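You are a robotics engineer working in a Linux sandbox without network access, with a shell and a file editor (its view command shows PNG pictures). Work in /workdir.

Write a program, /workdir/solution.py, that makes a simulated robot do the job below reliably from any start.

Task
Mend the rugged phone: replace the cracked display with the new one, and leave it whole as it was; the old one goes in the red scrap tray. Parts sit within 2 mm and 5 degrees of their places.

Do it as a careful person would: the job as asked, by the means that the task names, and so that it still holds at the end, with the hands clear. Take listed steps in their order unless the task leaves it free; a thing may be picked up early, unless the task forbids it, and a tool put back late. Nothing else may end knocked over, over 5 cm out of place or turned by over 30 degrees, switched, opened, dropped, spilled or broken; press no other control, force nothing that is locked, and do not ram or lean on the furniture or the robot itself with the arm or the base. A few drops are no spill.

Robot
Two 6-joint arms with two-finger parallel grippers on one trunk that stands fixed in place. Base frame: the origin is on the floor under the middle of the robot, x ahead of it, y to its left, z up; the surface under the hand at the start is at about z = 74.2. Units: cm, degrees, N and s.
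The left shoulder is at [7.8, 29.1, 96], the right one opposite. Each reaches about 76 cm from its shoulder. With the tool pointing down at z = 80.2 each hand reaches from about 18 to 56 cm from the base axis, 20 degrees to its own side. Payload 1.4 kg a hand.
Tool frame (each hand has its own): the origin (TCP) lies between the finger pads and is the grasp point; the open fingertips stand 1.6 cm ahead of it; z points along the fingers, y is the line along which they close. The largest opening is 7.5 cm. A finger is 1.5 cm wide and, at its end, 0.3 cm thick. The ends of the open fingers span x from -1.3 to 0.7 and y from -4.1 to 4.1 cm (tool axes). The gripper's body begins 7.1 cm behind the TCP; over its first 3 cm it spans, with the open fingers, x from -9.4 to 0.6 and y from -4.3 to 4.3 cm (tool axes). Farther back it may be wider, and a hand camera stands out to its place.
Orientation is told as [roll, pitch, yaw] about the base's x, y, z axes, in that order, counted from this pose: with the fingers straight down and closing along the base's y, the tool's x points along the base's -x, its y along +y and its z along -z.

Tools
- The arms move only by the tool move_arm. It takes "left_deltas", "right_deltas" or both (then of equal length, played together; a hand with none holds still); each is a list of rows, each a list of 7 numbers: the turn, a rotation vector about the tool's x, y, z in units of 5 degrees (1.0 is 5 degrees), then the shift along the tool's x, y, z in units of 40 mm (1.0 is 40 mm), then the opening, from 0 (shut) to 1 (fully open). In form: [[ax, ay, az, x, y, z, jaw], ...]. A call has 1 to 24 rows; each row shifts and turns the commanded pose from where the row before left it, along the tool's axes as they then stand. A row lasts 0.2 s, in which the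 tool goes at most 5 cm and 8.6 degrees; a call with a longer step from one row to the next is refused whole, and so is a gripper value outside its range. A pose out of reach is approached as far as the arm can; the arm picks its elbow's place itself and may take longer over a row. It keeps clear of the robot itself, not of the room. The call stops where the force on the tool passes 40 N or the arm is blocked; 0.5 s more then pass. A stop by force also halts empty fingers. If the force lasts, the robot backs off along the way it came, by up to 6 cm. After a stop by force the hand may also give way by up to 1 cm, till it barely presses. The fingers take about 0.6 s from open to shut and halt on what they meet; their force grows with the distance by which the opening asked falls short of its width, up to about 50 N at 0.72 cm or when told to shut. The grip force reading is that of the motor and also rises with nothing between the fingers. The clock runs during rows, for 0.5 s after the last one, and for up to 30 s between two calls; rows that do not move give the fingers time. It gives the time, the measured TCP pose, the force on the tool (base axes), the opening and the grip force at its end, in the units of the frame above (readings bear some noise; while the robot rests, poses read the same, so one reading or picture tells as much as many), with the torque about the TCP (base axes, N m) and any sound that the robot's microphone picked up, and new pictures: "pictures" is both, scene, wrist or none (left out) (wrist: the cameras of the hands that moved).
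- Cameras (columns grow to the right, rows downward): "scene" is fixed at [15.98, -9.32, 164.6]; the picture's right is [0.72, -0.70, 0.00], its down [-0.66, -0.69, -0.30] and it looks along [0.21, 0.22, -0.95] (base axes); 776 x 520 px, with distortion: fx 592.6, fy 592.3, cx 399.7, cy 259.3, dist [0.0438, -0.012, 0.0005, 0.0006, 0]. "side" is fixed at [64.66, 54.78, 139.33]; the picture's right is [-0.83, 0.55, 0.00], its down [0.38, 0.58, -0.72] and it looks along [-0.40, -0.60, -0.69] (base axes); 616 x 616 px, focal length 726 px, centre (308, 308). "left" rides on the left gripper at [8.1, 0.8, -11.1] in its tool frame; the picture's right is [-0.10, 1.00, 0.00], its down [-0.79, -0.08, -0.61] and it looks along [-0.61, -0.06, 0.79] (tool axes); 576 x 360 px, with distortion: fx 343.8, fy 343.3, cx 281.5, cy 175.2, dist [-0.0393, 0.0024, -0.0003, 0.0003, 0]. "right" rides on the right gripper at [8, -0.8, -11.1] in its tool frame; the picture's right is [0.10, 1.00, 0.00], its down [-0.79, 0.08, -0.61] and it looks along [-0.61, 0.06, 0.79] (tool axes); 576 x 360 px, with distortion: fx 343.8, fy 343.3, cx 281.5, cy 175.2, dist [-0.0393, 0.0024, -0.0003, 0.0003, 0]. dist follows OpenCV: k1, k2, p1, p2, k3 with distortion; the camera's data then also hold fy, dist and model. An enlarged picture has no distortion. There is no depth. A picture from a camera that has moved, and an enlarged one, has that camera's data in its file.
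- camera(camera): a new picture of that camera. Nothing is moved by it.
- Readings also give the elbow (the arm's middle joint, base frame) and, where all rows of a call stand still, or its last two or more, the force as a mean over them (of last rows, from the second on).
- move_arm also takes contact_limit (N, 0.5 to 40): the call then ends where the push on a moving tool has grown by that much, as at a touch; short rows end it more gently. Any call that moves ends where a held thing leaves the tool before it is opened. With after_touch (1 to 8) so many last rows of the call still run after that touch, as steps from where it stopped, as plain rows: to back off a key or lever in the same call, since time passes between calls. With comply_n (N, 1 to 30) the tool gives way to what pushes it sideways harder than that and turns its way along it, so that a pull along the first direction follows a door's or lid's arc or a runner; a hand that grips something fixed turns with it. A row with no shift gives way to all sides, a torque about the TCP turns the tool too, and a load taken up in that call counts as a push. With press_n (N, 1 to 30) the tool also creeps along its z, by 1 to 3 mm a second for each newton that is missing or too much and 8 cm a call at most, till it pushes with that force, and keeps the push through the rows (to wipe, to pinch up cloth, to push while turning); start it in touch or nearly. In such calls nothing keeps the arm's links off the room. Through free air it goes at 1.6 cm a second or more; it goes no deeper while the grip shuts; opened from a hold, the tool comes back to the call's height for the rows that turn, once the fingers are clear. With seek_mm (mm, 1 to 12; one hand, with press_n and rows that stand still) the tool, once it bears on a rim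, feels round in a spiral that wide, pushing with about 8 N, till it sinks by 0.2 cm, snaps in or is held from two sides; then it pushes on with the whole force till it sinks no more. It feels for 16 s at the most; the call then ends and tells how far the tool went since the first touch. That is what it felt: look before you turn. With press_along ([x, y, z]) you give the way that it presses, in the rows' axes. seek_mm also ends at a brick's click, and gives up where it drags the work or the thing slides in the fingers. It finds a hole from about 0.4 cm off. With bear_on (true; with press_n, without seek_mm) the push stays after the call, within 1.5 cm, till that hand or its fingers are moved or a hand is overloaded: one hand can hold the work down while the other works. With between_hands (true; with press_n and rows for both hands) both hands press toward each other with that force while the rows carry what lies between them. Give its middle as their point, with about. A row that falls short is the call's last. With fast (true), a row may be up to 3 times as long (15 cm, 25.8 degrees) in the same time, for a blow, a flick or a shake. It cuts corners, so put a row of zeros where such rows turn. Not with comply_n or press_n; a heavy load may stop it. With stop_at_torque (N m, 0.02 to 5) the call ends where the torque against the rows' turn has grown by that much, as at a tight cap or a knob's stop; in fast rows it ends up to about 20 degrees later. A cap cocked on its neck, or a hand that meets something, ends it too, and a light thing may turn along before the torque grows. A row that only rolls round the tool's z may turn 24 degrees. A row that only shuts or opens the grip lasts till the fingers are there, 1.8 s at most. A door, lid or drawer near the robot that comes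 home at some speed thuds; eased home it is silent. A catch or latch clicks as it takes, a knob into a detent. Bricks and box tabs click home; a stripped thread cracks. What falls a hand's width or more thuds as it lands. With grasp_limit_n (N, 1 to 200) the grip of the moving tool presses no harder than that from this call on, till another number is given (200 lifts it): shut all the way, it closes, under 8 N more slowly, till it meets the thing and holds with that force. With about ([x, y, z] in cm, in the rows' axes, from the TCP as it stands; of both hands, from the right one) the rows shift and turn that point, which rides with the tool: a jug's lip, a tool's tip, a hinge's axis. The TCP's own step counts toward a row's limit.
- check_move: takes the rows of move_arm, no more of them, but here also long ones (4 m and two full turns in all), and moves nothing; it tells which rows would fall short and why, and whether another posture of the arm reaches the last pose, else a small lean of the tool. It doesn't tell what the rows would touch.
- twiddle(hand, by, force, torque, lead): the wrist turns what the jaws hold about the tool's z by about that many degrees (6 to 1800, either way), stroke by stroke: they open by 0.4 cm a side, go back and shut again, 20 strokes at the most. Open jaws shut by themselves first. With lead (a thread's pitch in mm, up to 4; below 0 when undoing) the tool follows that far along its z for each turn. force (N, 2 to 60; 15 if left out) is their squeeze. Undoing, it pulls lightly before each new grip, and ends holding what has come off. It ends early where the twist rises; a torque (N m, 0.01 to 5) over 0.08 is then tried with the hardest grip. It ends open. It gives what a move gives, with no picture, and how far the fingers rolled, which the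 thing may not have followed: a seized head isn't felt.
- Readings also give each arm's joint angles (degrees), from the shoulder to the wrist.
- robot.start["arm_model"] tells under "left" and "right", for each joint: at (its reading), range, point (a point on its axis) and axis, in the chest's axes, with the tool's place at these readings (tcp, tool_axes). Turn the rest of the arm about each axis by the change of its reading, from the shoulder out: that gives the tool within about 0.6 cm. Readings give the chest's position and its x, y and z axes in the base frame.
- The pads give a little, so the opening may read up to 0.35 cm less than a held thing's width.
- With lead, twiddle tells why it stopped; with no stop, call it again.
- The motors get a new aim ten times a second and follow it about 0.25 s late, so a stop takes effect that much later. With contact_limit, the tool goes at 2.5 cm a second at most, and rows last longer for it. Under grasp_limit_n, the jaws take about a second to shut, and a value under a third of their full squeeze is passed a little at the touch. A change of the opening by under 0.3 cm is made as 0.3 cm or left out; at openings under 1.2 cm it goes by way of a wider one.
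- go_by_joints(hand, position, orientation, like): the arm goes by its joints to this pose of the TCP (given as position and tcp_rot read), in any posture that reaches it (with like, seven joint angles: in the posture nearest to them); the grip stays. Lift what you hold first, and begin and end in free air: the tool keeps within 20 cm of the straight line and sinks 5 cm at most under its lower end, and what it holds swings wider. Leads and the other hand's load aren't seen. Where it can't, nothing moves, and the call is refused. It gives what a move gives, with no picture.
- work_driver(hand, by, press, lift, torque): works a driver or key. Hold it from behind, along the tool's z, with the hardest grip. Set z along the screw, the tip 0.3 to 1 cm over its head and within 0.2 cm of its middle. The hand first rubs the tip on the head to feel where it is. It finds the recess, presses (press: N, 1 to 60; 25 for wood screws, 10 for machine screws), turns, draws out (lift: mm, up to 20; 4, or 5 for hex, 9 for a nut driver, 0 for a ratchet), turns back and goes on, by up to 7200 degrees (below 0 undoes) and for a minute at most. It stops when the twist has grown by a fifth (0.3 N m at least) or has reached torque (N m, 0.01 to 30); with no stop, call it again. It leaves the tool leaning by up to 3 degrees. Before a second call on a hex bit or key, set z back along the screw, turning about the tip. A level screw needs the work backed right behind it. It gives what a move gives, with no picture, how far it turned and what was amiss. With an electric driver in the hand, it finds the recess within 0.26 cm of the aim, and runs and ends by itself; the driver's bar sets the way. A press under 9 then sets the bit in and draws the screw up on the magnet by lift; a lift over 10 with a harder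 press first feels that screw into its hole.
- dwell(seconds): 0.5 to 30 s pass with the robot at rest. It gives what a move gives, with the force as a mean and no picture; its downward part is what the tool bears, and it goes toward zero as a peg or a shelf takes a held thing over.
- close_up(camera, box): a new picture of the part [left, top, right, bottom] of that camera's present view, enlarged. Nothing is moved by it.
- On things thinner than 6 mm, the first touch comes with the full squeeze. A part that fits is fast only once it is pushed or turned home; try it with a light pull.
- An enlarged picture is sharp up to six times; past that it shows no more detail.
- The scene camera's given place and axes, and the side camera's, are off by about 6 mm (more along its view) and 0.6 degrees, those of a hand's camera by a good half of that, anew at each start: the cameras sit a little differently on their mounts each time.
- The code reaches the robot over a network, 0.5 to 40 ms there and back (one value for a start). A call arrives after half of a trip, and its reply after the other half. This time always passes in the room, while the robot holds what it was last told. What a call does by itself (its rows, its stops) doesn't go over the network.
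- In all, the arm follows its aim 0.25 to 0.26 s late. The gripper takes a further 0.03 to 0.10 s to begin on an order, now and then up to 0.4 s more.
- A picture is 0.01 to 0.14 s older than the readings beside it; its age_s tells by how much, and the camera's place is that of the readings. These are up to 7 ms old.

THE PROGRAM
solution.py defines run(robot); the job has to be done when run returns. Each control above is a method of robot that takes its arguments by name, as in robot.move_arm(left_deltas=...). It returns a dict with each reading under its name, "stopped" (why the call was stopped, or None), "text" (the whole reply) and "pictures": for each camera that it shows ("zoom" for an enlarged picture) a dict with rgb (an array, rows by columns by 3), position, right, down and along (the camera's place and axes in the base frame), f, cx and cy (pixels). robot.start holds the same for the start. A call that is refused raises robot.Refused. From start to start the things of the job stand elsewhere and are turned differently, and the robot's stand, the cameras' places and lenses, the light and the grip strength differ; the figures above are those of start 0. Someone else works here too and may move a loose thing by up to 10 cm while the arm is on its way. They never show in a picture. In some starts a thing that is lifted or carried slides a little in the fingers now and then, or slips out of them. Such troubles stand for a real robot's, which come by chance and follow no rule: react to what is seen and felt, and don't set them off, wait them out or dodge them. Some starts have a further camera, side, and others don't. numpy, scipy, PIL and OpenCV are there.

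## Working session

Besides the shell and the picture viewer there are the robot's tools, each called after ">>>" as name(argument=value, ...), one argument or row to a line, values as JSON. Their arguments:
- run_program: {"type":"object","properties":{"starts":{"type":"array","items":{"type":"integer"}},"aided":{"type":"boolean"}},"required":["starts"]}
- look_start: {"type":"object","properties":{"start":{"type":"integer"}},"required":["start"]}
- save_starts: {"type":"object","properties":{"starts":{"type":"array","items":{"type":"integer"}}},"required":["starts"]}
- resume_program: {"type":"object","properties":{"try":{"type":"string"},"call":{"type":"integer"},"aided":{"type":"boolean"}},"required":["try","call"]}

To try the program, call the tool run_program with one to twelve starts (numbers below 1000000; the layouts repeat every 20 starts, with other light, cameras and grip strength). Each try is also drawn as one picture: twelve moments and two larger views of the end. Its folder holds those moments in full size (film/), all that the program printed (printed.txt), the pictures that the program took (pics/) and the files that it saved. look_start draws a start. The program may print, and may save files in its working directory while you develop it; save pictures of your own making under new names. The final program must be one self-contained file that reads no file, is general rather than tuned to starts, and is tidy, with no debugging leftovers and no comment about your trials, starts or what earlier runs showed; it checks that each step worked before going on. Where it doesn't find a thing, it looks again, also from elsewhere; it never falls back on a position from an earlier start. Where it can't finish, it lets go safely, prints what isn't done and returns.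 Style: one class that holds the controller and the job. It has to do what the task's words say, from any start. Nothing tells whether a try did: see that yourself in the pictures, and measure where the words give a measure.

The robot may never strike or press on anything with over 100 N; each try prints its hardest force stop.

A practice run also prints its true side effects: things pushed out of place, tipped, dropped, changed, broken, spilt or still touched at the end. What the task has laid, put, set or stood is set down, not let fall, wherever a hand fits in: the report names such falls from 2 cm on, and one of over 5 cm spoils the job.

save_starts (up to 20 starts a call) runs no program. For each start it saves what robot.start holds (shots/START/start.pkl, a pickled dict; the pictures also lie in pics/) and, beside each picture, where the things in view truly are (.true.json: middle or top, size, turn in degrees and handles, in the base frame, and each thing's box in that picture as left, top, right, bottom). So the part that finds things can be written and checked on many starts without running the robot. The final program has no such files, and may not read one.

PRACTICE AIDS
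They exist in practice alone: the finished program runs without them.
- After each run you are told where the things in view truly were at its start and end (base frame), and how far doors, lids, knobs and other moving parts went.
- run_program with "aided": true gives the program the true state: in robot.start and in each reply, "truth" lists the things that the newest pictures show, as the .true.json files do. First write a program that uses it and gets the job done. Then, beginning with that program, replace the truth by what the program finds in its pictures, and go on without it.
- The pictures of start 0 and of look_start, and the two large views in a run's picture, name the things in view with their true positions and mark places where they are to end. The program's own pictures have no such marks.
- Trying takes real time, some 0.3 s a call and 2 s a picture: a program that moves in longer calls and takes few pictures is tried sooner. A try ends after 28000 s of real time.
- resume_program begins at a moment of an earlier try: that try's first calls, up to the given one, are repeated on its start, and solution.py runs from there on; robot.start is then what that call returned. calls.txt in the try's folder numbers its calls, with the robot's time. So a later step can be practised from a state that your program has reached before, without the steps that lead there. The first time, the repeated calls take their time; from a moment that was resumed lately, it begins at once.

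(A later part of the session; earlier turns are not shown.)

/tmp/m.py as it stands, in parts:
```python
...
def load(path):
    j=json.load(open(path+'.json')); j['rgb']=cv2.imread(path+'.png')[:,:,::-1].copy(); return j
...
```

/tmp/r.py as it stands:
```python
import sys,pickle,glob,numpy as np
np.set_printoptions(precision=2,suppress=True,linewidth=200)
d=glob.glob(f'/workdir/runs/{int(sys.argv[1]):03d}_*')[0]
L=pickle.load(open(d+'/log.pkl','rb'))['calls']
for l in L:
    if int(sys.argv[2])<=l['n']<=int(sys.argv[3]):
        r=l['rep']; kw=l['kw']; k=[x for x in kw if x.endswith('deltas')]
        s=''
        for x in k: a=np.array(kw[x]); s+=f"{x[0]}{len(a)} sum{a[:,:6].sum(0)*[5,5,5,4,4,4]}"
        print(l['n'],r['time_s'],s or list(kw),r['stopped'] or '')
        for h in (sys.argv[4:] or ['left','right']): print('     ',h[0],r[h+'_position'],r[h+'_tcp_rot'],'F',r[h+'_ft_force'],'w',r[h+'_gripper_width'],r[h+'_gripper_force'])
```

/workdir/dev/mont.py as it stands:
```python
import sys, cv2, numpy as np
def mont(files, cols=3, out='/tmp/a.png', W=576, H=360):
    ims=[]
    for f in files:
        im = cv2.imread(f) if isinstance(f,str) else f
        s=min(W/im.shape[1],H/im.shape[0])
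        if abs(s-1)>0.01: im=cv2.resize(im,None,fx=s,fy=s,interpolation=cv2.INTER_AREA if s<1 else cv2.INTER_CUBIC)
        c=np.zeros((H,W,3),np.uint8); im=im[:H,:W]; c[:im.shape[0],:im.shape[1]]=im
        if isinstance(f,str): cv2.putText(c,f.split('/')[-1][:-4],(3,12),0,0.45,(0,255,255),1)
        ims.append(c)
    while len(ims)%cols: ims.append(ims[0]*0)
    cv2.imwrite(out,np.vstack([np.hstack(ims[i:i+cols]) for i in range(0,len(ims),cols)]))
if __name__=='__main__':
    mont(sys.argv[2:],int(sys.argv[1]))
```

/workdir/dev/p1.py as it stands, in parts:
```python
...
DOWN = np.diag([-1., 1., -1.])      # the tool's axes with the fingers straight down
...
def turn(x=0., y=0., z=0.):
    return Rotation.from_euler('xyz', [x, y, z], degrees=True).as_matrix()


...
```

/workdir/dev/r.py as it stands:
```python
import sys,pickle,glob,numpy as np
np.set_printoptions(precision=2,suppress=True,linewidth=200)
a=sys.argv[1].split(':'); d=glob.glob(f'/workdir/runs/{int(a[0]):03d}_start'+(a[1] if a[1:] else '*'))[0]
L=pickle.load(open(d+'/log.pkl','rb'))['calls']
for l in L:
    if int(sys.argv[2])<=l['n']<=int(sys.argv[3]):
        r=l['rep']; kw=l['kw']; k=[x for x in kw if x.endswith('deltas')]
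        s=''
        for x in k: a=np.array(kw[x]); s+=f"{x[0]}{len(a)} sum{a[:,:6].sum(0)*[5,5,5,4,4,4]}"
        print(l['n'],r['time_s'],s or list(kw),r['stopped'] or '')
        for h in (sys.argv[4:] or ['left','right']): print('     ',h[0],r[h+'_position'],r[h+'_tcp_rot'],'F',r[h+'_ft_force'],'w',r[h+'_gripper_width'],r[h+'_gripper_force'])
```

```bash
cd /workdir; rm -f /tmp/a.png; python3 dev/dv.py 83:192 1 3 170 183 234 284 382 394; cp /tmp/a.png /tmp/b.png; python3 dev/r.py 83:192 172 186; python3 dev/r.py 83:192 372 386;  rm -f /tmp/a.png; python3 dev/dv.py 83:193 1 3 679 694 737; cp /tmp/a.png /tmp/c.png; rm -f /tmp/a.png; python3 dev/dv.py 83:191 1 3 283 285 286 288 295 306
```

```text
172 359.1 l3 sum[-0. -0. -0.  0.  0.  0.] 
      l [41.81, 14.55, 78.28] [3.7, -31.1, -3.8] F [-0.1, 0.7, 1.1] w 5.89 25.1
      r [27.11, -34.68, 94.36] [-0.5, -0.6, -3.3] F [1.4, -0.6, 0.3] w 0.04 0.0
173 363.0 r17 sum[-67.87  14.5    7.59 -19.75  30.34  28.7 ] 
      l [41.84, 14.54, 78.3] [3.7, -31.1, -3.8] F [-0.3, -0.3, -0.4] w 5.89 25.6
      r [47.96, 6.59, 82.54] [66.1, 14.1, -1.4] F [-4.6, -2.4, 2.6] w 0.04 0.0
174 363.8 ['hand', 'position', 'orientation', 'like'] 
      l [41.84, 14.54, 78.3] [3.7, -31.1, -3.8] F [0.1, 0.5, -0.3] w 5.89 26.2
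      r [48.04, 6.62, 82.71] [66.5, 14.1, -1.4] F [-4.0, -1.7, 0.7] w 0.04 0.0
175 365.7 r7 sum[ 0.7  -1.27  0.11 -0.17 -0.28  9.1 ] 
      l [41.84, 14.54, 78.3] [3.7, -31.1, -3.8] F [-0.2, 0.3, -0.4] w 5.89 25.7
      r [47.0, 14.82, 79.73] [66.6, 14.6, -1.0] F [-6.3, -4.0, 3.3] w 0.04 0.0
176 366.4 ['hand', 'position', 'orientation', 'like'] 
      l [41.84, 14.54, 78.3] [3.7, -31.1, -3.8] F [-0.6, 0.4, -0.3] w 5.89 25.3
      r [47.52, 14.58, 79.98] [67.1, 14.1, -1.5] F [0.8, 0.8, -0.7] w 0.04 0.0
177 368.6 r8 sum[ 1.19  0.7   0.03 -0.52 -4.48  2.05] 
      l [41.85, 14.56, 78.3] [3.8, -31.1, -3.8] F [0.7, -0.4, -0.2] w 5.89 25.9
      r [47.61, 14.87, 78.46] [69.0, 13.5, 0.3] F [-8.3, -5.9, 6.3] w 0.04 0.1
179 370.7 r8 sum[ 6.95 -1.49  5.35  0.48 -4.9   1.09] 
      l [41.85, 14.56, 78.3] [3.8, -31.1, -3.8] F [1.6, -1.3, -0.3] w 5.89 25.7
      r [47.45, 14.89, 78.22] [68.6, 13.1, 0.3] F [0.1, -2.0, 9.5] w 0.0 0.0
180 372.1 l4 sum[ 0.56 -1.63 -0.38 -1.78 -0.26 -1.41] 
      l [41.87, 14.54, 78.41] [3.8, -31.0, -3.8] F [1.7, -0.8, -5.3] w 5.89 25.7
      r [47.45, 14.88, 78.21] [68.6, 12.9, 0.4] F [-0.3, -2.3, 9.8] w 0.0 0.0
181 373.8 l6 sum[-0.   -0.   -0.   -0.26  0.03 -0.43] 
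      l [41.93, 14.54, 78.78] [3.8, -31.1, -3.8] F [2.4, -0.7, -8.6] w 5.89 26.2
      r [47.49, 14.89, 78.25] [68.7, 12.8, 0.4] F [-1.2, -3.5, 11.7] w 0.0 0.1
182 375.7 l7 sum[ 0.   -0.    0.   -0.31  0.04 -0.52] 
      l [42.04, 14.58, 79.43] [3.8, -31.4, -3.7] F [3.0, -0.4, -8.3] w 5.89 25.3
      r [47.57, 14.88, 78.35] [69.1, 12.4, 0.5] F [-1.3, -4.2, 11.6] w 0.0 0.1
184 382.8 l3 sum[ 0.  0. -0.  0.  0.  0.] 
      l [42.1, 14.53, 80.55] [3.7, -31.6, -3.6] F [0.1, 0.6, -1.4] w 7.3 0.1
      r [47.59, 14.88, 78.13] [68.6, 12.4, 0.0] F [0.4, -1.9, 10.6] w 0.0 0.1
185 383.7 r2 sum[-8.52  2.07 -7.83  0.17  7.51 -2.26] 
      l [42.11, 14.53, 80.56] [3.7, -31.6, -3.6] F [0.0, 0.2, -2.2] w 7.3 0.2
      r [47.74, 14.84, 78.55] [69.4, 12.2, 0.5] F [0.9, -0.3, 0.2] w 0.04 0.1
186 386.4 r11 sum[  0.68  -0.74   1.14   0.66   2.52 -11.69] 
      l [42.15, 14.5, 80.6] [3.6, -31.7, -3.6] F [-0.4, -0.2, -2.6] w 7.3 0.0
      r [48.56, 5.33, 83.52] [66.8, 13.4, -2.1] F [6.2, 1.9, -3.3] w 0.04 0.1
372 795.8 l3 sum[ 0. -0. -0.  0.  0.  0.] 
      l [41.74, 14.54, 78.29] [3.9, -31.0, -3.9] F [1.1, -0.3, 0.2] w 5.93 23.9
      r [27.0, -34.57, 94.47] [-0.3, -0.7, -3.6] F [2.1, 0.2, 0.3] w 0.04 0.0
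373 799.8 r17 sum[-69.83  13.23   1.23 -21.31  28.61  28.93] 
      l [41.73, 14.54, 78.29] [3.8, -31.0, -3.9] F [0.5, -1.7, -0.9] w 5.93 23.9
      r [47.89, 6.31, 82.65] [68.2, 9.2, 3.0] F [-6.5, -1.6, 0.9] w 0.04 0.0
374 800.5 ['hand', 'position', 'orientation', 'like'] 
      l [41.73, 14.53, 78.29] [3.8, -31.0, -4.0] F [-0.2, 0.1, -0.4] w 5.93 24.1
      r [48.19, 6.48, 82.99] [68.6, 8.9, 3.0] F [-7.1, -2.5, 2.7] w 0.04 0.1
375 802.4 r7 sum[ 0.91 -1.33  0.11 -0.09 -0.34  9.11] 
      l [41.73, 14.54, 78.29] [3.8, -31.0, -3.9] F [0.0, -0.6, -0.3] w 5.93 24.0
      r [46.92, 14.76, 79.73] [68.6, 9.2, 3.6] F [-7.2, -4.0, 2.4] w 0.04 0.1
376 804.4 r7 sum[-0.52 -0.1   0.32 -0.91 -3.01  0.38] 
      l [41.73, 14.54, 78.29] [3.9, -31.0, -3.9] F [0.6, -0.3, 0.9] w 5.93 24.7
      r [47.43, 14.76, 78.25] [70.6, 8.2, 4.3] F [-8.3, -6.3, 6.4] w 0.04 0.1
378 806.5 r8 sum[ 7.26 -0.79  4.37  1.2  -4.95  1.56] 
      l [41.74, 14.54, 78.29] [3.9, -31.0, -3.9] F [0.9, -1.0, -0.2] w 5.93 23.3
      r [47.09, 14.95, 77.92] [70.1, 7.4, 4.8] F [-3.2, -3.1, 10.0] w 0.0 0.1
379 807.8 l4 sum[ 0.47 -1.65 -0.51 -1.79 -0.23 -1.42] 
      l [41.84, 14.55, 78.53] [4.0, -30.9, -3.9] F [2.4, -0.7, -3.7] w 5.93 23.8
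      r [47.1, 14.95, 77.93] [70.2, 7.2, 4.8] F [1.6, -2.4, 9.8] w 0.0 0.0
380 809.4 l5 sum[-0.    0.   -0.   -0.26  0.03 -0.44] 
      l [41.85, 14.54, 78.87] [4.0, -31.0, -3.9] F [3.1, -0.4, -8.1] w 5.93 24.2
      r [47.14, 14.95, 77.96] [70.3, 7.0, 4.8] F [-2.2, -2.8, 12.7] w 0.0 0.0
381 811.1 l6 sum[-0.    0.    0.   -0.31  0.04 -0.52] 
      l [41.85, 14.49, 79.11] [4.0, -30.9, -4.0] F [4.0, -0.7, -11.0] w 5.93 24.0
      r [47.12, 14.93, 78.06] [70.5, 7.2, 4.9] F [-0.1, -1.9, 11.4] w 0.0 0.0
383 817.3 l3 sum[ 0.  0. -0.  0.  0.  0.] 
      l [42.07, 14.41, 80.67] [3.6, -31.7, -3.8] F [0.3, 0.6, -1.9] w 7.33 0.1
      r [47.2, 14.93, 77.91] [70.1, 7.2, 4.5] F [-0.6, -2.5, 10.7] w 0.0 0.0
384 818.4 r2 sum[-8.41  1.72 -7.89 -0.41  7.55 -2.06] 
      l [42.09, 14.41, 80.68] [3.6, -31.7, -3.8] F [-0.2, 0.8, -1.4] w 7.33 0.0
      r [47.32, 14.92, 78.33] [70.9, 6.8, 4.9] F [-1.2, -0.8, 2.2] w 0.04 0.0
385 821.3 r12 sum[  0.33  -0.74   1.4    0.62   2.05 -13.74] 
      l [42.12, 14.38, 80.72] [3.5, -31.8, -3.8] F [0.1, -0.6, -2.4] w 7.33 0.1
      r [48.62, 3.09, 83.39] [68.6, 8.7, 2.2] F [5.4, 1.5, -2.2] w 0.04 0.1
386 825.1 r16 sum[ 70.4  -11.21  -0.21  21.68 -25.33 -27.24] 
      l [42.18, 14.32, 80.78] [3.5, -31.8, -3.8] F [0.0, 0.5, -2.2] w 7.33 0.0
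      r [27.46, -34.4, 94.4] [-0.1, -1.0, -4.0] F [3.4, -0.9, 0.2] w 0.04 0.0[ WARN:0@0.500] global loadsave.cpp:275 findDecoder imread_('/workdir/runs/083_start191/v0283.png'): can't open/read file: check file path/integrity
Traceback (most recent call last):
  File "/workdir/dev/dv.py", line 35, in <module>
    show(sys.argv[1],[int(c) for c in sys.argv[4:]],int(sys.argv[2]),int(sys.argv[3]))
    ~~~~^^^^^^^^^^^^^^^^^^^^^^^^^^^^^^^^^^^^^^^^^^^^^^^^^^^^^^^^^^^^^^^^^^^^^^^^^^^^^^
  File "/workdir/dev/dv.py", line 33, in show
    mont(ims,cols,W=576*z,H=360*z)
    ~~~~^^^^^^^^^^^^^^^^^^^^^^^^^^
  File "/workdir/dev/mont.py", line 6, in mont
    s=min(W/im.shape[1],H/im.shape[0])
            ^^^^^^^^
AttributeError: 'NoneType' object has no attribute 'shape'
```

View /tmp/b.png

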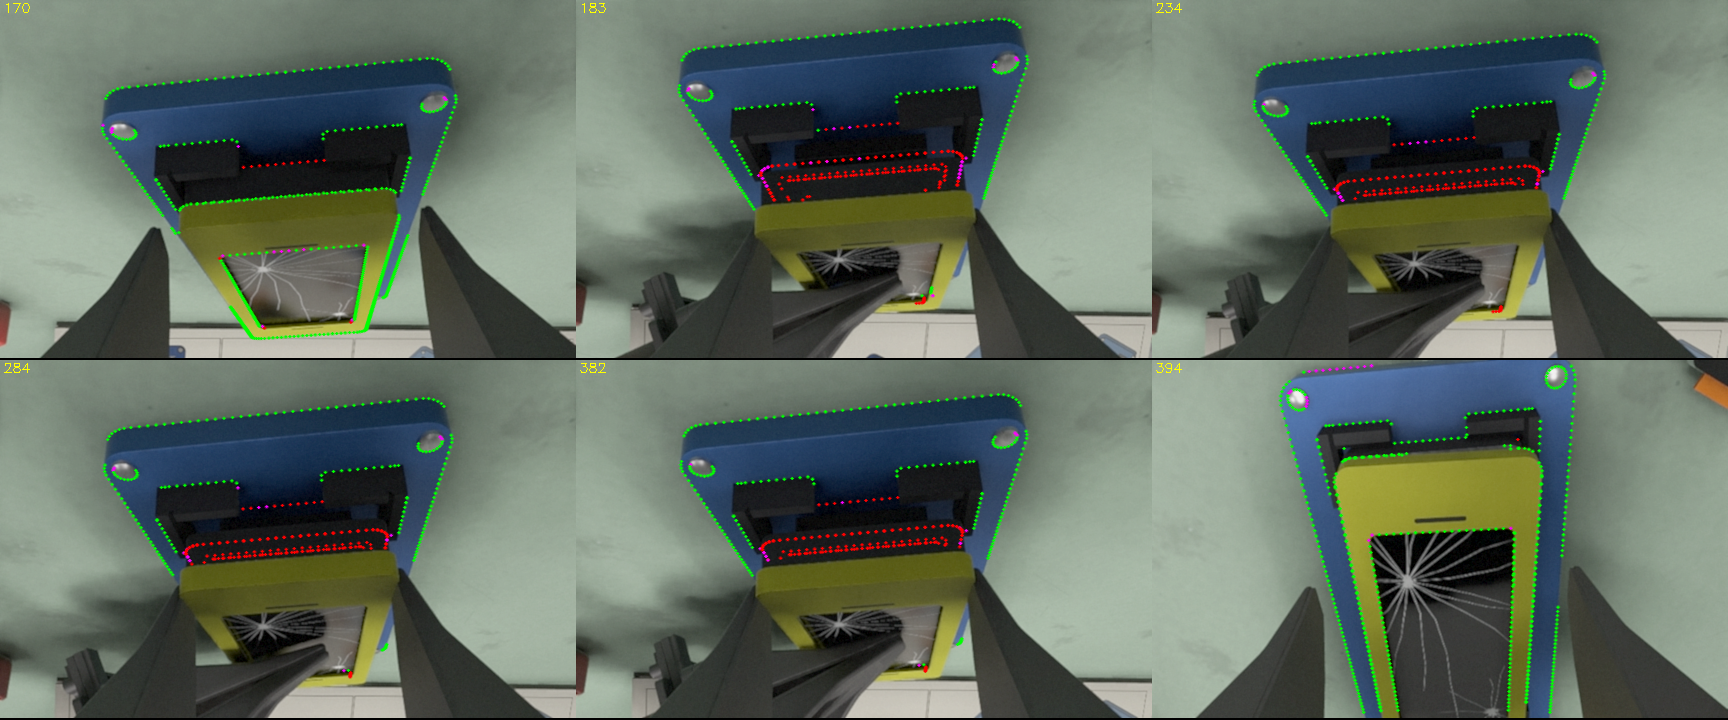

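View /tmp/c.png

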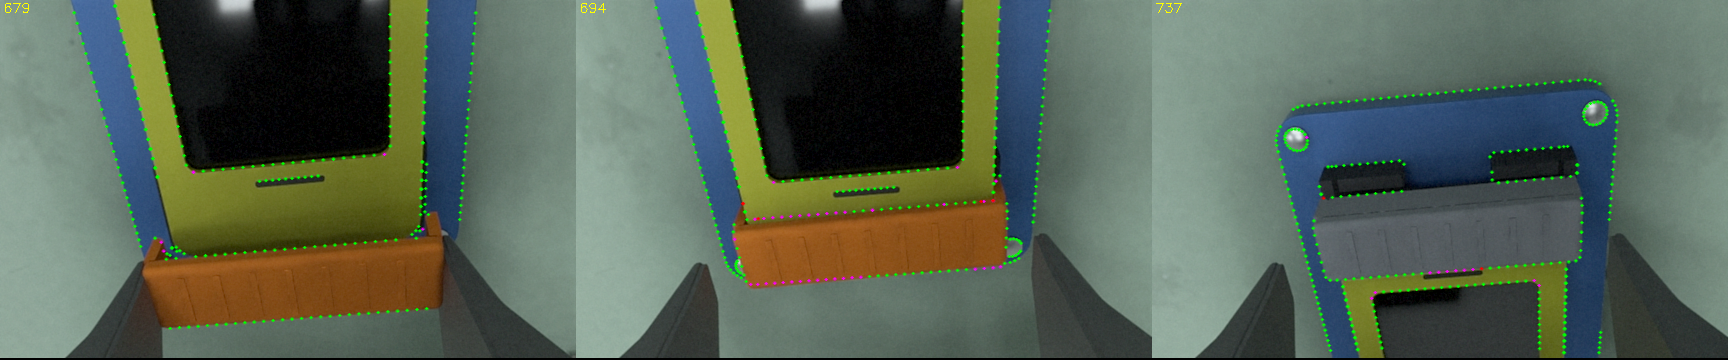

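```bash
cd /workdir; for r in 061 064 068 072 075 076 078 083; do grep -h TROUBLE runs/${r}_*/dev.txt | sed 's/^\[[0-9]*\] //' | cut -c1-110; done | sort | uniq -c | sort -rn; echo; for d in runs/0{61,64,68,72,75,76,78,83}_*; do s=${d##*start}; echo -n "$d L$((s%20)): "; awk '/===== remove bezel/{f=1} /===== remove near/{f=0} f' $d/dev.txt | grep -E "plan_pull|hold_down|TROUBLE|HEARD" | sed -E 's/^\[[0-9]*\] +//; s/q \[[^]]*\]//; s/plan_pull bezel //; s/hold_down tip \[[^]]*\] want \[[^]]*\]//' | cut -c1-60 | tr '\n' '|' | cut -c1-230; echo; done | sort -k2,2
```

```text
     15 TROUBLE in expect the orange bumper was not where it had been
     10 TROUBLE in command a pose was out of reach of the left arm
      9 TROUBLE in plan_pull there is no way to hold the phone down beside the grey bumper
      9 TROUBLE in command stopped in row 4 (left hand): the held thing left the tool; the commanded pose is now the m
      8 TROUBLE in take the near bracket is out of reach
      8 TROUBLE in take the far bracket is out of reach
      8 TROUBLE in seek the grey bumper is nowhere to be seen
      8 TROUBLE in seek the bezel is nowhere to be seen
      8 TROUBLE in see_phone the phone does not look as expected to the left hand
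      8 TROUBLE in expect the far bracket was not where it had been
      8 TROUBLE in command a pose was out of reach of the right arm
      6 TROUBLE in mount the bezel did not snap in
      6 TROUBLE in measure_hold the grey bumper does not show clearly in the hand
      6 TROUBLE in expect the near bracket was not where it had been
      5 TROUBLE in expect the grey bumper was not where it had been
      4 TROUBLE in command stopped in row 7 (left hand): the held thing left the tool; the commanded pose is now the m
      4 TROUBLE in check_seat the new display does not sit in its seat
      3 TROUBLE in grasp the fingers did not get hold of the cracked display
      3 TROUBLE in expect the bezel was not where it had been
      3 TROUBLE in command stopped in row 6 (left hand): the held thing left the tool; the commanded pose is now the m
      3 TROUBLE in command stopped in row 5 (left hand): the held thing left the tool; the commanded pose is now the m
      3 TROUBLE in command stopped in row 4 (right hand): the held thing left the tool; the commanded pose is now the 
      3 TROUBLE in command stopped in row 3 (left hand): the held thing left the tool; the commanded pose is now the m
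      2 TROUBLE in see_phone the phone does not look as expected to the right hand
      2 TROUBLE in grasp the fingers did not get hold of the far bracket
      2 TROUBLE in fit the orange bumper does not go into its seat
      2 TROUBLE in fit the new display does not go into its seat
      2 TROUBLE in fit the grey bumper does not go into its seat
      2 TROUBLE in expect the cracked display was not where it had been
      2 TROUBLE in command stopped in row 8 (right hand): the arm was blocked (hand on something outside); the command
      2 TROUBLE in command stopped in row 8 (left hand): the held thing left the tool; the commanded pose is now the m
      2 TROUBLE in command stopped in row 2 (left hand): the arm was blocked; the commanded pose is now the measured o
      2 TROUBLE in command stopped in row 1 (left hand): the held thing left the tool; the commanded pose is now the m
      1 TROUBLE in take the grey bumper is out of reach
      1 TROUBLE in seek the orange bumper is nowhere to be seen
      1 TROUBLE in grasp the fingers did not get hold of the new display
      1 TROUBLE in grasp the fingers did not get hold of the bezel
      1 TROUBLE in glide the left arm cannot reach that far
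      1 TROUBLE in fit the bezel does not go into its seat
      1 TROUBLE in command stopped in row 9 (left hand): the held thing left the tool; the commanded pose is now the m
      1 TROUBLE in command stopped in row 7 (right hand): the held thing left the tool; the commanded pose is now the 
      1 TROUBLE in command stopped in row 5 (right hand): the held thing left the tool; the commanded pose is now the 
      1 TROUBLE in command stopped in row 3 (right hand): the held thing left the tool; the commanded pose is now the 
      1 TROUBLE in command stopped in row 21 (left hand): the held thing left the tool; the commanded pose is now the 
      1 TROUBLE in command stopped in row 2 (right hand): the held thing left the tool; the commanded pose is now the 
      1 TROUBLE in command stopped in row 2 (left hand): the held thing left the tool; the commanded pose is now the m













runs/064_start120 L0: 
runs/068_start140 L0: 
runs/075_start160 L0: 
runs/078_start180 L0: 
runs/083_start200 L0: at 6.0 lean 0 hold 2.6 strength 9.2  apart 0.9|HEARD pop| F [-4.7, -3.9, 6.2]|
runs/061_start110 L10: 
runs/064_start130 L10: 
runs/072_start150 L10: 
runs/076_start170 L10: 
runs/078_start190 L10: 
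runs/061_start111 L11: 
runs/064_start131 L11: 
runs/072_start151 L11: 
runs/076_start171 L11: 
runs/083_start191 L11: at -6.5 lean 31 hold 0.3 strength 13.0  apart 1.4| F [-3.3, -1.7, 11.3]|HEARD pop|TROUBLE in command stopped in row 8 (left hand): the held th|
runs/072_start152 L12: 
runs/076_start172 L12: 
runs/083_start192 L12: at -6.5 lean 31 hold -0.7 strength 10.8  apart 3.4| F [0.1, -2.0, 9.5]|TROUBLE in see_phone the phone does not look as expected to |at -6.5 lean 31 hold -0.6 strength 10.8  apart 3.5| F [-1.8, -3.8, 9.9]|TROUBLE in see_phone the p
runs/072_start153 L13: 
runs/076_start173 L13: 
runs/083_start193 L13: at 6.0 lean 0 hold -0.2 strength 9.5  apart 3.9| F [-0.2, 1.3, 7.1]|HEARD pop|
runs/068_start134 L14: 
runs/072_start154 L14: 
runs/076_start174 L14: 
runs/083_start194 L14: at -6.5 lean 31 hold 0.2 strength 13.0  apart 1.4| F [3.4, -0.2, 11.9]|HEARD pop|
runs/068_start135 L15: 
runs/072_start155 L15: 
runs/076_start175 L15: 
runs/083_start195 L15: at 6.0 lean 0 hold 1.9 strength 9.9  apart 3.1|HEARD pop| F [1.0, -0.7, 7.5]|
runs/068_start136 L16: 
runs/072_start156 L16: 
runs/076_start176 L16: 
runs/083_start196 L16: at 6.0 lean 0 hold -0.6 strength 13.0  apart 3.3| F [-1.2, -0.2, 10.2]|HEARD pop|
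runs/068_start137 L17: 
runs/072_start157 L17: 
runs/076_start177 L17: 
runs/083_start197 L17: at -6.5 lean 31 hold 0.4 strength 13.0  apart 1.2|HEARD pop| F [-0.1, -1.9, 6.4]|
runs/061_start118 L18: 
runs/068_start138 L18: 
runs/072_start158 L18: 
runs/075_start178 L18: 
runs/076_start198 L18: 
runs/078_start218 L18: 
runs/061_start119 L19: 
runs/068_start139 L19: 
runs/075_start159 L19: 
runs/076_start179 L19: 
runs/083_start199 L19: at -6.5 lean 31 hold -0.1 strength 13.0  apart 1.4| F [0.4, -1.5, 9.5]|HEARD pop|TROUBLE in command a pose was out of reach of the right arm|
runs/064_start121 L1: 
runs/068_start141 L1: 
runs/075_start161 L1: 
runs/078_start181 L1: 
runs/083_start201 L1: at -6.5 lean 31 hold -0.5 strength 13.0  apart 1.6| F [0.0, -2.1, 11.0]|HEARD pop|
runs/061_start102 L2: 
runs/064_start122 L2: 
runs/068_start142 L2: 
runs/075_start162 L2: 
runs/078_start182 L2: 
runs/083_start202 L2: at -6.5 lean 31 hold -0.5 strength 13.0  apart 1.5|HEARD pop| F [3.4, 0.6, 11.4]|
runs/061_start103 L3: 
runs/064_start123 L3: 
runs/068_start143 L3: 
runs/075_start163 L3: 
runs/078_start183 L3: 
runs/083_start203 L3: at 6.0 lean 0 hold 1.3 strength 9.4  apart 3.1|HEARD pop| F [-2.8, -3.8, 5.7]|
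runs/061_start104 L4: 
runs/064_start124 L4: 
runs/068_start144 L4: 
runs/075_start164 L4: 
runs/078_start184 L4: 
runs/061_start105 L5: 
runs/064_start125 L5: 
runs/068_start145 L5: 
runs/075_start165 L5: 
runs/078_start185 L5: 
runs/061_start106 L6: 
runs/064_start126 L6: 
runs/075_start166 L6: 
runs/078_start186 L6: 
runs/061_start107 L7: 
runs/064_start127 L7: 
runs/072_start147 L7: 
runs/075_start147 L7: 
runs/075_start167 L7: 
runs/078_start187 L7: 
runs/064_start128 L8: 
runs/072_start148 L8: 
runs/076_start168 L8: 
runs/078_start188 L8: 
runs/064_start129 L9: 
runs/072_start149 L9: 
runs/075_start169 L9: 
runs/076_start189 L9: 
runs/078_start209 L9: 
```

```bash
cd /workdir; for d in runs/0{68,72,75,76,78,83}_*; do s=${d##*start}; echo -n "${d#runs/} L$((s%20)): "; awk '/=====.* bezel t=/{n++; f=(n==1)} /=====.*near bracket/{f=0} f' $d/dev.txt | grep -E "plan_pull|hold_down|TROUBLE|HEARD" | sed -E 's/^\[[0-9]*\] +//; s/q \[[^]]*\]//; s/plan_pull bezel //; s/hold_down tip \[[^]]*\] want \[[^]]*\]//; s/TROUBLE in/T/; s/HEARD //; s/strength/S/' | cut -c1-50 | tr '\n' '|' | cut -c1-200; echo; done | grep . | sort -k2,2; grep -l "phone does not look as expected to the left" runs/0[678]*/dev.txt
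```

```text
068_start140 L0: at 6.0 lean 0 hold 2.2 S 9.3  apart 3.1| F [0.2, 0.3, 6.3]|pop|
075_start160 L0: at 6.0 lean 0 hold 2.2 S 9.5  apart 3.0| F [0.1, 0.6, 6.5]|pop|T command stopped in row 7 (left hand): the held t|
078_start180 L0: at 6.0 lean 0 hold 2.6 S 9.4  apart 2.9|pop| F [-2.2, -4.0, 5.2]|
083_start200 L0: at 6.0 lean 0 hold 2.6 S 9.2  apart 0.9|pop| F [-4.7, -3.9, 6.2]|
072_start150 L10: at -6.5 lean 31 hold 0.2 S 13.0  apart 1.5| F [-0.5, -1.7, 11.3]|pop|
076_start170 L10: at -6.5 lean 31 hold -0.4 S 13.0  apart 1.4| F [-1.3, -2.2, 11.0]|pop|T command a pose was out of reach of the right arm|
078_start190 L10: at -6.5 lean 31 hold -0.2 S 13.0  apart 1.5|pop| F [0.1, -0.8, 10.4]|
072_start151 L11: at -6.5 lean 30 hold 0.2 S 13.0  apart 1.5|pop| F [-2.5, -2.9, 10.8]|
076_start171 L11: at -6.5 lean 31 hold 0.4 S 13.0  apart 1.7|pop| F [0.2, -1.4, 10.4]|
083_start191 L11: at -6.5 lean 31 hold 0.3 S 13.0  apart 1.4| F [-3.3, -1.7, 11.3]|pop|T command stopped in row 8 (left hand): the held t|
072_start152 L12: at 5.8 lean 11 hold 1.3 S 8.4  apart 0.9| F [1.8, 1.4, 6.5]|pop|
076_start172 L12: at 5.8 lean 12 hold 1.8 S 8.0  apart 0.9| F [0.7, 1.3, 5.2]|pop|
083_start192 L12: at -6.5 lean 31 hold -0.7 S 10.8  apart 3.4| F [0.1, -2.0, 9.5]|T see_phone the phone does not look as expected to|at -6.5 lean 31 hold -0.6 S 10.8  apart 3.5| F [-1.8, -3.8, 9.9]|T see_phone the phon
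072_start153 L13: at 6.0 lean 0 hold -0.3 S 9.6  apart 3.7| F [-0.7, 1.8, 6.9]|pop|
076_start173 L13: at 6.0 lean 0 hold 1.9 S 7.7  apart 3.2| F [1.1, 0.8, 4.9]|pop|
083_start193 L13: at 6.0 lean 0 hold -0.2 S 9.5  apart 3.9| F [-0.2, 1.3, 7.1]|pop|
068_start134 L14: at -6.5 lean 31 hold 0.4 S 13.0  apart 1.4| F [3.7, -1.4, 12.1]|pop|T command stopped in row 7 (left hand): the held t|T grasp the fingers did not get hold of the bezel|
072_start154 L14: at -6.5 lean 31 hold 0.1 S 12.7  apart 2.0|pop| F [2.1, -1.4, 12.4]|
076_start174 L14: at -6.5 lean 31 hold 0.4 S 13.0  apart 1.5|pop| F [3.9, -0.2, 12.3]|
083_start194 L14: at -6.5 lean 31 hold 0.2 S 13.0  apart 1.4| F [3.4, -0.2, 11.9]|pop|
068_start135 L15: at 6.0 lean 1 hold -0.2 S 13.0  apart 3.1| F [0.3, 0.7, 10.0]|pop|
072_start155 L15: at 6.0 lean 1 hold 1.8 S 10.2  apart 3.2| F [1.0, -0.9, 8.7]|pop|
076_start175 L15: at 6.0 lean 0 hold 1.5 S 10.1  apart 3.0| F [-0.1, -1.1, 6.7]|pop|
083_start195 L15: at 6.0 lean 0 hold 1.9 S 9.9  apart 3.1|pop| F [1.0, -0.7, 7.5]|
068_start136 L16: at 6.0 lean 0 hold 1.7 S 9.6  apart 3.1| F [0.6, 0.7, 6.4]|pop|
072_start156 L16: at 6.0 lean 0 hold 1.6 S 9.4  apart 3.3| F [0.0, 0.3, 7.4]|pop|
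076_start176 L16: at 6.0 lean 0 hold 2.2 S 9.6  apart 3.1|pop| F [-4.0, -3.5, 4.8]|T command stopped in row 1 (left hand): the held t|
083_start196 L16: at 6.0 lean 0 hold -0.6 S 13.0  apart 3.3| F [-1.2, -0.2, 10.2]|pop|
068_start137 L17: at -6.5 lean 31 hold 0.3 S 13.0  apart 1.4| F [2.4, 0.2, 11.8]|pop|
072_start157 L17: at -6.5 lean 31 hold 0.4 S 13.0  apart 2.1| F [0.0, -1.7, 11.1]|pop|
076_start177 L17: at 6.0 lean 1 hold -0.4 S 12.4  apart 3.6| F [-1.5, 0.4, 9.8]|pop|
083_start197 L17: at -6.5 lean 31 hold 0.4 S 13.0  apart 1.2|pop| F [-0.1, -1.9, 6.4]|
068_start138 L18: 
072_start158 L18: at 6.0 lean 0 hold 1.3 S 10.0  apart 3.1|pop| F [-2.8, -3.1, 5.5]|
075_start178 L18: at 6.0 lean 0 hold 1.6 S 10.6  apart 1.2| F [-0.3, 0.1, 8.0]|pop|
076_start198 L18: at 6.0 lean 0 hold -0.4 S 13.0  apart 2.6| F [-0.3, 0.0, 9.6]|pop|
078_start218 L18: at 6.0 lean 0 hold 1.8 S 10.3  apart 1.2| F [-0.3, 1.8, 8.0]|pop|
068_start139 L19: at -6.5 lean 31 hold -0.0 S 13.0  apart 1.5| F [0.5, -0.6, 11.0]|pop|T command a pose was out of reach of the right arm|
075_start159 L19: at -6.5 lean 31 hold -0.2 S 13.0  apart 1.5| F [3.1, -0.6, 11.3]|pop|T command a pose was out of reach of the right arm|
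076_start179 L19: at -6.5 lean 31 hold -0.1 S 13.0  apart 1.3| F [-0.2, -2.1, 10.6]|pop|T command a pose was out of reach of the right arm|
083_start199 L19: at -6.5 lean 31 hold -0.1 S 13.0  apart 1.4| F [0.4, -1.5, 9.5]|pop|T command a pose was out of reach of the right arm|
068_start141 L1: at -6.5 lean 31 hold -0.2 S 13.0  apart 1.5| F [2.2, -0.9, 11.2]|pop|
075_start161 L1: at -6.5 lean 31 hold -0.4 S 13.0  apart 1.6| F [-2.3, -2.7, 10.0]|pop|
078_start181 L1: at -6.5 lean 31 hold -0.1 S 13.0  apart 1.5| F [0.8, -1.6, 11.9]|pop|
083_start201 L1: at -6.5 lean 31 hold -0.5 S 13.0  apart 1.6| F [0.0, -2.1, 11.0]|pop|
068_start142 L2: at -6.5 lean 31 hold 0.1 S 13.0  apart 1.6| F [1.7, -0.6, 12.1]|pop|
075_start162 L2: at -6.5 lean 31 hold -0.4 S 13.0  apart 1.6| F [1.7, -0.6, 9.7]|pop|
078_start182 L2: at -6.5 lean 31 hold -0.2 S 13.0  apart 1.4| F [1.3, -2.3, 11.9]|pop|
083_start202 L2: at -6.5 lean 31 hold -0.5 S 13.0  apart 1.5|pop| F [3.4, 0.6, 11.4]|
068_start143 L3: at 6.0 lean 0 hold 1.9 S 9.3  apart 3.2| F [0.4, 0.6, 6.5]|pop|
075_start163 L3: at 6.0 lean 0 hold 1.6 S 9.5  apart 3.2| F [0.4, 1.2, 7.6]|pop|
078_start183 L3: at 6.0 lean 0 hold 1.5 S 9.2  apart 3.4| F [1.0, -0.4, 6.9]|pop|
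083_start203 L3: at 6.0 lean 0 hold 1.3 S 9.4  apart 3.1|pop| F [-2.8, -3.8, 5.7]|
068_start144 L4: at 6.0 lean 0 hold 1.9 S 9.5  apart 3.0| F [0.4, -0.4, 7.0]|pop|
075_start164 L4: at 6.0 lean 0 hold 1.7 S 9.5  apart 3.1| F [0.8, 0.8, 6.6]|pop|
078_start184 L4: at 6.0 lean 0 hold -0.6 S 13.0  apart 3.0| F [-0.5, -0.3, 9.2]|pop|
068_start145 L5: at 6.0 lean 0 hold 2.4 S 9.3  apart 3.0| F [0.2, 0.0, 6.8]|pop|
075_start165 L5: at 6.0 lean 0 hold 1.5 S 9.4  apart 3.3|pop| F [-2.9, -4.4, 4.7]|
078_start185 L5: at 6.0 lean 0 hold 1.5 S 9.4  apart 3.4|pop| F [-4.0, -2.7, 3.8]|
075_start166 L6: at 6.0 lean 0 hold 1.6 S 9.3  apart 3.2| F [-0.2, -1.0, 6.7]|pop|
078_start186 L6: at 6.0 lean 0 hold 1.9 S 9.4  apart 3.1|pop| F [-0.6, -3.5, 4.8]|
072_start147 L7: at -6.5 lean 31 hold 0.2 S 13.0  apart 2.3|pop| F [5.0, -0.1, 12.3]|
075_start147 L7: at -6.5 lean 31 hold 0.2 S 13.0  apart 1.9|pop| F [3.4, 0.0, 10.9]|
075_start167 L7: at -6.5 lean 31 hold 0.4 S 13.0  apart 2.4| F [-0.2, -1.0, 10.6]|pop|
078_start187 L7: at -6.5 lean 31 hold 0.2 S 13.0  apart 2.5| F [3.0, 0.0, 10.3]|pop|
072_start148 L8: at 6.0 lean 0 hold 2.4 S 8.8  apart 3.1| F [-0.4, 0.6, 6.1]|pop|
076_start168 L8: at 6.0 lean 0 hold 1.5 S 8.9  apart 3.4|pop| F [-2.9, -3.5, 5.3]|
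078_start188 L8: at 6.0 lean 0 hold 1.9 S 8.8  apart 3.3|pop| F [-2.7, -4.6, 5.7]|
072_start149 L9: at 6.0 lean 0 hold 1.4 S 8.9  apart 3.3| F [1.0, 1.1, 6.7]|pop|
075_start169 L9: at 6.0 lean 0 hold 2.3 S 8.9  apart 3.1| F [0.3, 0.5, 5.8]|pop|
076_start189 L9: at 6.0 lean 0 hold 0.9 S 8.8  apart 3.5| F [0.6, 2.6, 6.0]|pop|
078_start209 L9: at 6.0 lean 0 hold 3.2 S 8.7  apart 2.8| F [0.8, 1.4, 5.4]|pop|
runs/061_start119/dev.txt
runs/064_start122/dev.txt
runs/079_start147/dev.txt
runs/083_start192/dev.txt
```

```bash
cd /workdir; sed -n 60,100p dev/dv.py; sed -n 1,150p dev/p1.py | grep -n -A22 "^def extents"; cat > /tmp/q1.py <<'E'
import sys; sys.path.insert(0,'/workdir/dev')
from dv import *
import re,glob
for d in sorted(glob.glob('/workdir/runs/0[78][2356]_*')+glob.glob('/workdir/runs/078_*')):
    if '082' in d or '073' in d: continue
    txt=open(d+'/dev.txt').read(); L=pickle.load(open(d+'/log.pkl','rb'))['calls']
    s=int(d.split('start')[1])
    out=[]
    for m in re.finditer(r'\[(\d+)\]   plan_pull (.*?) at (\S+) lean (\S+) hold (\S+) strength (\S+)|\[(\d+)\]   hold_down tip \[(.*?)\] want \[(.*?)\] F (.*)',txt):
        if m.group(1): cur=m.groups()[1:6]
        else:
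            n=int(m.group(7)); c=[c for c in L if c['n']<=n][-1]['rep']; A=turn(*c['right_tcp_rot'])@DOWN
            tip=np.array(m.group(8).split(),float); want=np.array(m.group(9).split(),float)
            if cur[0]=='bezel': out.append(f"{cur[1]:>4} tilt {np.degrees(np.arccos(-A[2,2])):.0f} yz {A[2,1]:.2f} xz {A[2,0]:.2f} tip {tip} Fz {c['right_ft_force'][2]}")
    print(d[14:],f'L{s%20}',*out,sep=' | ')
E
python3 /tmp/q1.py | sort -k3,3
```

```text
    for x in range(20,68,10): cv2.putText(im,str(x),(0,int((68-x)*7.5)),0,.4,(255,255,255),1)
    for y in range(-40,56,10): cv2.putText(im,str(y),(int((56-y)*7.5),415),0,.4,(255,255,255),1)
    return im
91:def extents(T, pieces):
92-    """Where each convex piece begins and ends along each of the directions."""
93-    along = [apply(T, piece).astype(np.float32) @ DIRECTIONS.T for piece in pieces]
94-    return np.array([(a.min(0), a.max(0)) for a in along])
95-
96-
97-def clearance(these, those):
98-    """The narrowest gap between two sets of pieces, given by their extents."""
99-    return (those[:, None, 0] - these[None, :, 1]).max(2).min()
100-
101-
102-# ---------------------------------------------------------------- the arms
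103-
104-JOINTS = [0, 1, 3, 4, 5, 6]                         # the six joints among the seven readings
105-STIFFNESS = np.array([80., 80, 80, 10, 10, 10])     # N m per radian
106-BACKLASH = np.array([.1, 0, 0, .07, .09, .12])      # degrees by which a link trails its motor
107-FRICTION = [[.46, 1.3, .85, .66, .66, .6],          # degrees by which a joint trails, going up
108-            [.46, 1.9, 1.1, .68, .72, .62]]         # and going down
109-
110-
111-def arm_model(start, hand):
112-    model = start['arm_model'][hand]
113-    chest = pose(start['chest position'], np.array(start['chest axes']).T)
075_start160 | L0 |  6.0 tilt 57 yz -0.83 xz 0.12 tip [2.3  0.98 2.74] Fz 6.5
078_start180 | L0 |  6.0 tilt 59 yz -0.84 xz 0.14 tip [3.04 1.01 3.08] Fz 5.2
083_start200 | L0 |  6.0 tilt 60 yz 0.84 xz -0.19 tip [2.71 1.07 3.21] Fz 6.2
075_start161 | L1 | -6.5 tilt 39 yz 0.56 xz 0.29 tip [-0.8   0.3   3.03] Fz 10.0
078_start181 | L1 | -6.5 tilt 40 yz 0.58 xz 0.26 tip [-0.6   0.65  3.1 ] Fz 11.9
083_start201 | L1 | -6.5 tilt 41 yz 0.59 xz 0.31 tip [-0.78  0.63  3.08] Fz 11.0
072_start150 | L10 | -6.5 tilt 43 yz 0.62 xz 0.27 tip [-0.23  0.32  2.75] Fz 11.3
076_start170 | L10 | -6.5 tilt 40 yz 0.56 xz 0.32 tip [-0.89  0.72  3.02] Fz 11.0
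078_start190 | L10 | -6.5 tilt 45 yz 0.61 xz 0.36 tip [-0.58  0.48  3.06] Fz 10.4
072_start151 | L11 | -6.5 tilt 44 yz 0.65 xz 0.26 tip [-0.38  0.23  2.67] Fz 10.8
076_start171 | L11 | -6.5 tilt 49 yz 0.74 xz 0.15 tip [0.25 0.96 2.6 ] Fz 10.4
083_start191 | L11 | -6.5 tilt 42 yz 0.64 xz 0.22 tip [-0.03  0.2   2.68] Fz 11.3
072_start152 | L12 |  5.8 tilt 46 yz 0.71 xz -0.01 tip [1.49 0.84 2.91] Fz 6.5
076_start172 | L12 |  5.8 tilt 49 yz 0.75 xz -0.06 tip [2.24 0.66 2.91] Fz 5.2
083_start192 | L12 | -6.5 tilt 69 yz 0.91 xz 0.23 tip [-0.8   1.1   3.35] Fz 9.5 | -6.5 tilt 71 yz 0.93 xz 0.14 tip [-0.51  1.33  3.19] Fz 9.9 | -6.5 tilt 68 yz 0.90 xz 0.23 tip [-0.98  1.15  3.29] Fz 8.9 | -6.5 tilt 70 yz 0.93 xz 0.15 tip [-0.97  1.04  3.11] Fz 10.4 | -6.5 tilt 70 yz 0.93 xz 0.13 tip [-1.17  1.16  3.07] Fz 10.0
072_start153 | L13 |  6.0 tilt 60 yz -0.85 xz -0.19 tip [-0.15  0.73  2.65] Fz 6.9
076_start173 | L13 |  6.0 tilt 56 yz -0.82 xz 0.12 tip [2.16 0.74 2.78] Fz 4.9
083_start193 | L13 |  6.0 tilt 61 yz -0.86 xz -0.14 tip [-0.13  0.61  2.72] Fz 7.1
072_start154 | L14 | -6.5 tilt 52 yz 0.78 xz -0.02 tip [0.12 0.9  2.55] Fz 12.4
076_start174 | L14 | -6.5 tilt 46 yz 0.72 xz 0.08 tip [0.12 0.54 2.61] Fz 12.3
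083_start194 | L14 | -6.5 tilt 46 yz 0.71 xz 0.11 tip [-0.13  0.6   2.72] Fz 11.9
072_start155 | L15 |  6.0 tilt 51 yz -0.77 xz 0.11 tip [2.32 0.91 2.92] Fz 8.7
076_start175 | L15 |  6.0 tilt 51 yz -0.77 xz 0.09 tip [1.74 0.82 2.85] Fz 6.7
083_start195 | L15 |  6.0 tilt 52 yz -0.79 xz 0.07 tip [2.33 1.35 2.87] Fz 7.5
072_start156 | L16 |  6.0 tilt 52 yz -0.78 xz 0.08 tip [1.92 0.89 2.89] Fz 7.4
076_start176 | L16 |  6.0 tilt 53 yz -0.79 xz 0.09 tip [2.66 1.04 3.01] Fz 4.8
083_start196 | L16 |  6.0 tilt 53 yz -0.78 xz -0.19 tip [-0.29  0.78  2.86] Fz 10.2
072_start157 | L17 | -6.5 tilt 50 yz 0.76 xz 0.07 tip [0.2  0.8  2.77] Fz 11.1
076_start177 | L17 |  6.0 tilt 61 yz -0.85 xz -0.22 tip [-0.17  0.5   2.74] Fz 9.8
083_start197 | L17 | -6.5 tilt 44 yz 0.68 xz 0.12 tip [0.08 0.4  3.06] Fz 6.4
072_start158 | L18 |  6.0 tilt 55 yz -0.82 xz 0.08 tip [1.75 0.88 2.99] Fz 5.5
075_start178 | L18 |  6.0 tilt 55 yz 0.81 xz -0.13 tip [2.2  0.77 2.86] Fz 8.0
076_start198 | L18 |  6.0 tilt 55 yz -0.77 xz -0.29 tip [-0.05  0.97  2.77] Fz 9.6
078_start218 | L18 |  6.0 tilt 55 yz 0.81 xz -0.13 tip [2.33 0.8  2.87] Fz 8.0
075_start159 | L19 | -6.5 tilt 37 yz 0.59 xz 0.14 tip [-0.27  0.57  2.9 ] Fz 11.3
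076_start179 | L19 | -6.5 tilt 36 yz 0.58 xz 0.11 tip [-0.38  0.81  2.88] Fz 10.6
083_start199 | L19 | -6.5 tilt 37 yz 0.59 xz 0.13 tip [-0.36  0.86  2.94] Fz 9.5
075_start162 | L2 | -6.5 tilt 39 yz 0.62 xz 0.10 tip [-0.71  0.66  2.95] Fz 9.7
078_start182 | L2 | -6.5 tilt 43 yz 0.68 xz 0.09 tip [-0.51  0.93  3.06] Fz 11.9
083_start202 | L2 | -6.5 tilt 40 yz 0.64 xz 0.12 tip [-0.82  1.01  2.65] Fz 11.4
075_start163 | L3 |  6.0 tilt 54 yz -0.80 xz 0.14 tip [1.87 0.96 2.96] Fz 7.6
078_start183 | L3 |  6.0 tilt 55 yz -0.81 xz 0.12 tip [1.86 0.95 2.87] Fz 6.9
083_start203 | L3 |  6.0 tilt 55 yz -0.80 xz 0.15 tip [1.65 1.09 3.09] Fz 5.7
075_start164 | L4 |  6.0 tilt 52 yz -0.78 xz 0.02 tip [2.   0.97 2.84] Fz 6.6
078_start184 | L4 |  6.0 tilt 55 yz -0.75 xz -0.31 tip [-0.37  1.05  2.85] Fz 9.2
075_start165 | L5 |  6.0 tilt 55 yz -0.82 xz 0.11 tip [1.8  0.97 3.  ] Fz 4.7
078_start185 | L5 |  6.0 tilt 55 yz -0.81 xz 0.14 tip [2.07 0.79 3.04] Fz 3.8
075_start166 | L6 |  6.0 tilt 54 yz -0.80 xz 0.10 tip [1.83 0.95 2.86] Fz 6.7
078_start186 | L6 |  6.0 tilt 56 yz -0.82 xz 0.08 tip [2.39 1.32 3.02] Fz 4.8
072_start147 | L7 | -6.5 tilt 55 yz 0.81 xz -0.07 tip [0.53 1.37 2.66] Fz 12.3
075_start147 | L7 | -6.5 tilt 53 yz 0.80 xz -0.06 tip [-0.08  0.92  2.61] Fz 10.9
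075_start167 | L7 | -6.5 tilt 54 yz 0.81 xz -0.05 tip [0.09 1.13 2.57] Fz 10.6
078_start187 | L7 | -6.5 tilt 55 yz 0.82 xz -0.04 tip [-0.06  1.35  2.51] Fz 10.3
072_start148 | L8 |  6.0 tilt 54 yz -0.80 xz 0.07 tip [2.69 0.87 2.77] Fz 6.1
076_start168 | L8 |  6.0 tilt 54 yz -0.81 xz 0.10 tip [1.9  0.85 3.06] Fz 5.3
078_start188 | L8 |  6.0 tilt 55 yz -0.82 xz 0.09 tip [2.35 1.12 3.14] Fz 5.7
072_start149 | L9 |  6.0 tilt 53 yz -0.79 xz 0.10 tip [1.64 0.8  2.89] Fz 6.7
075_start169 | L9 |  6.0 tilt 53 yz -0.79 xz 0.10 tip [2.54 0.92 2.84] Fz 5.8
076_start189 | L9 |  6.0 tilt 53 yz -0.80 xz 0.09 tip [1.22 1.02 2.81] Fz 6.0
078_start209 | L9 |  6.0 tilt 52 yz -0.79 xz 0.09 tip [3.32 0.8  2.78] Fz 5.4
```

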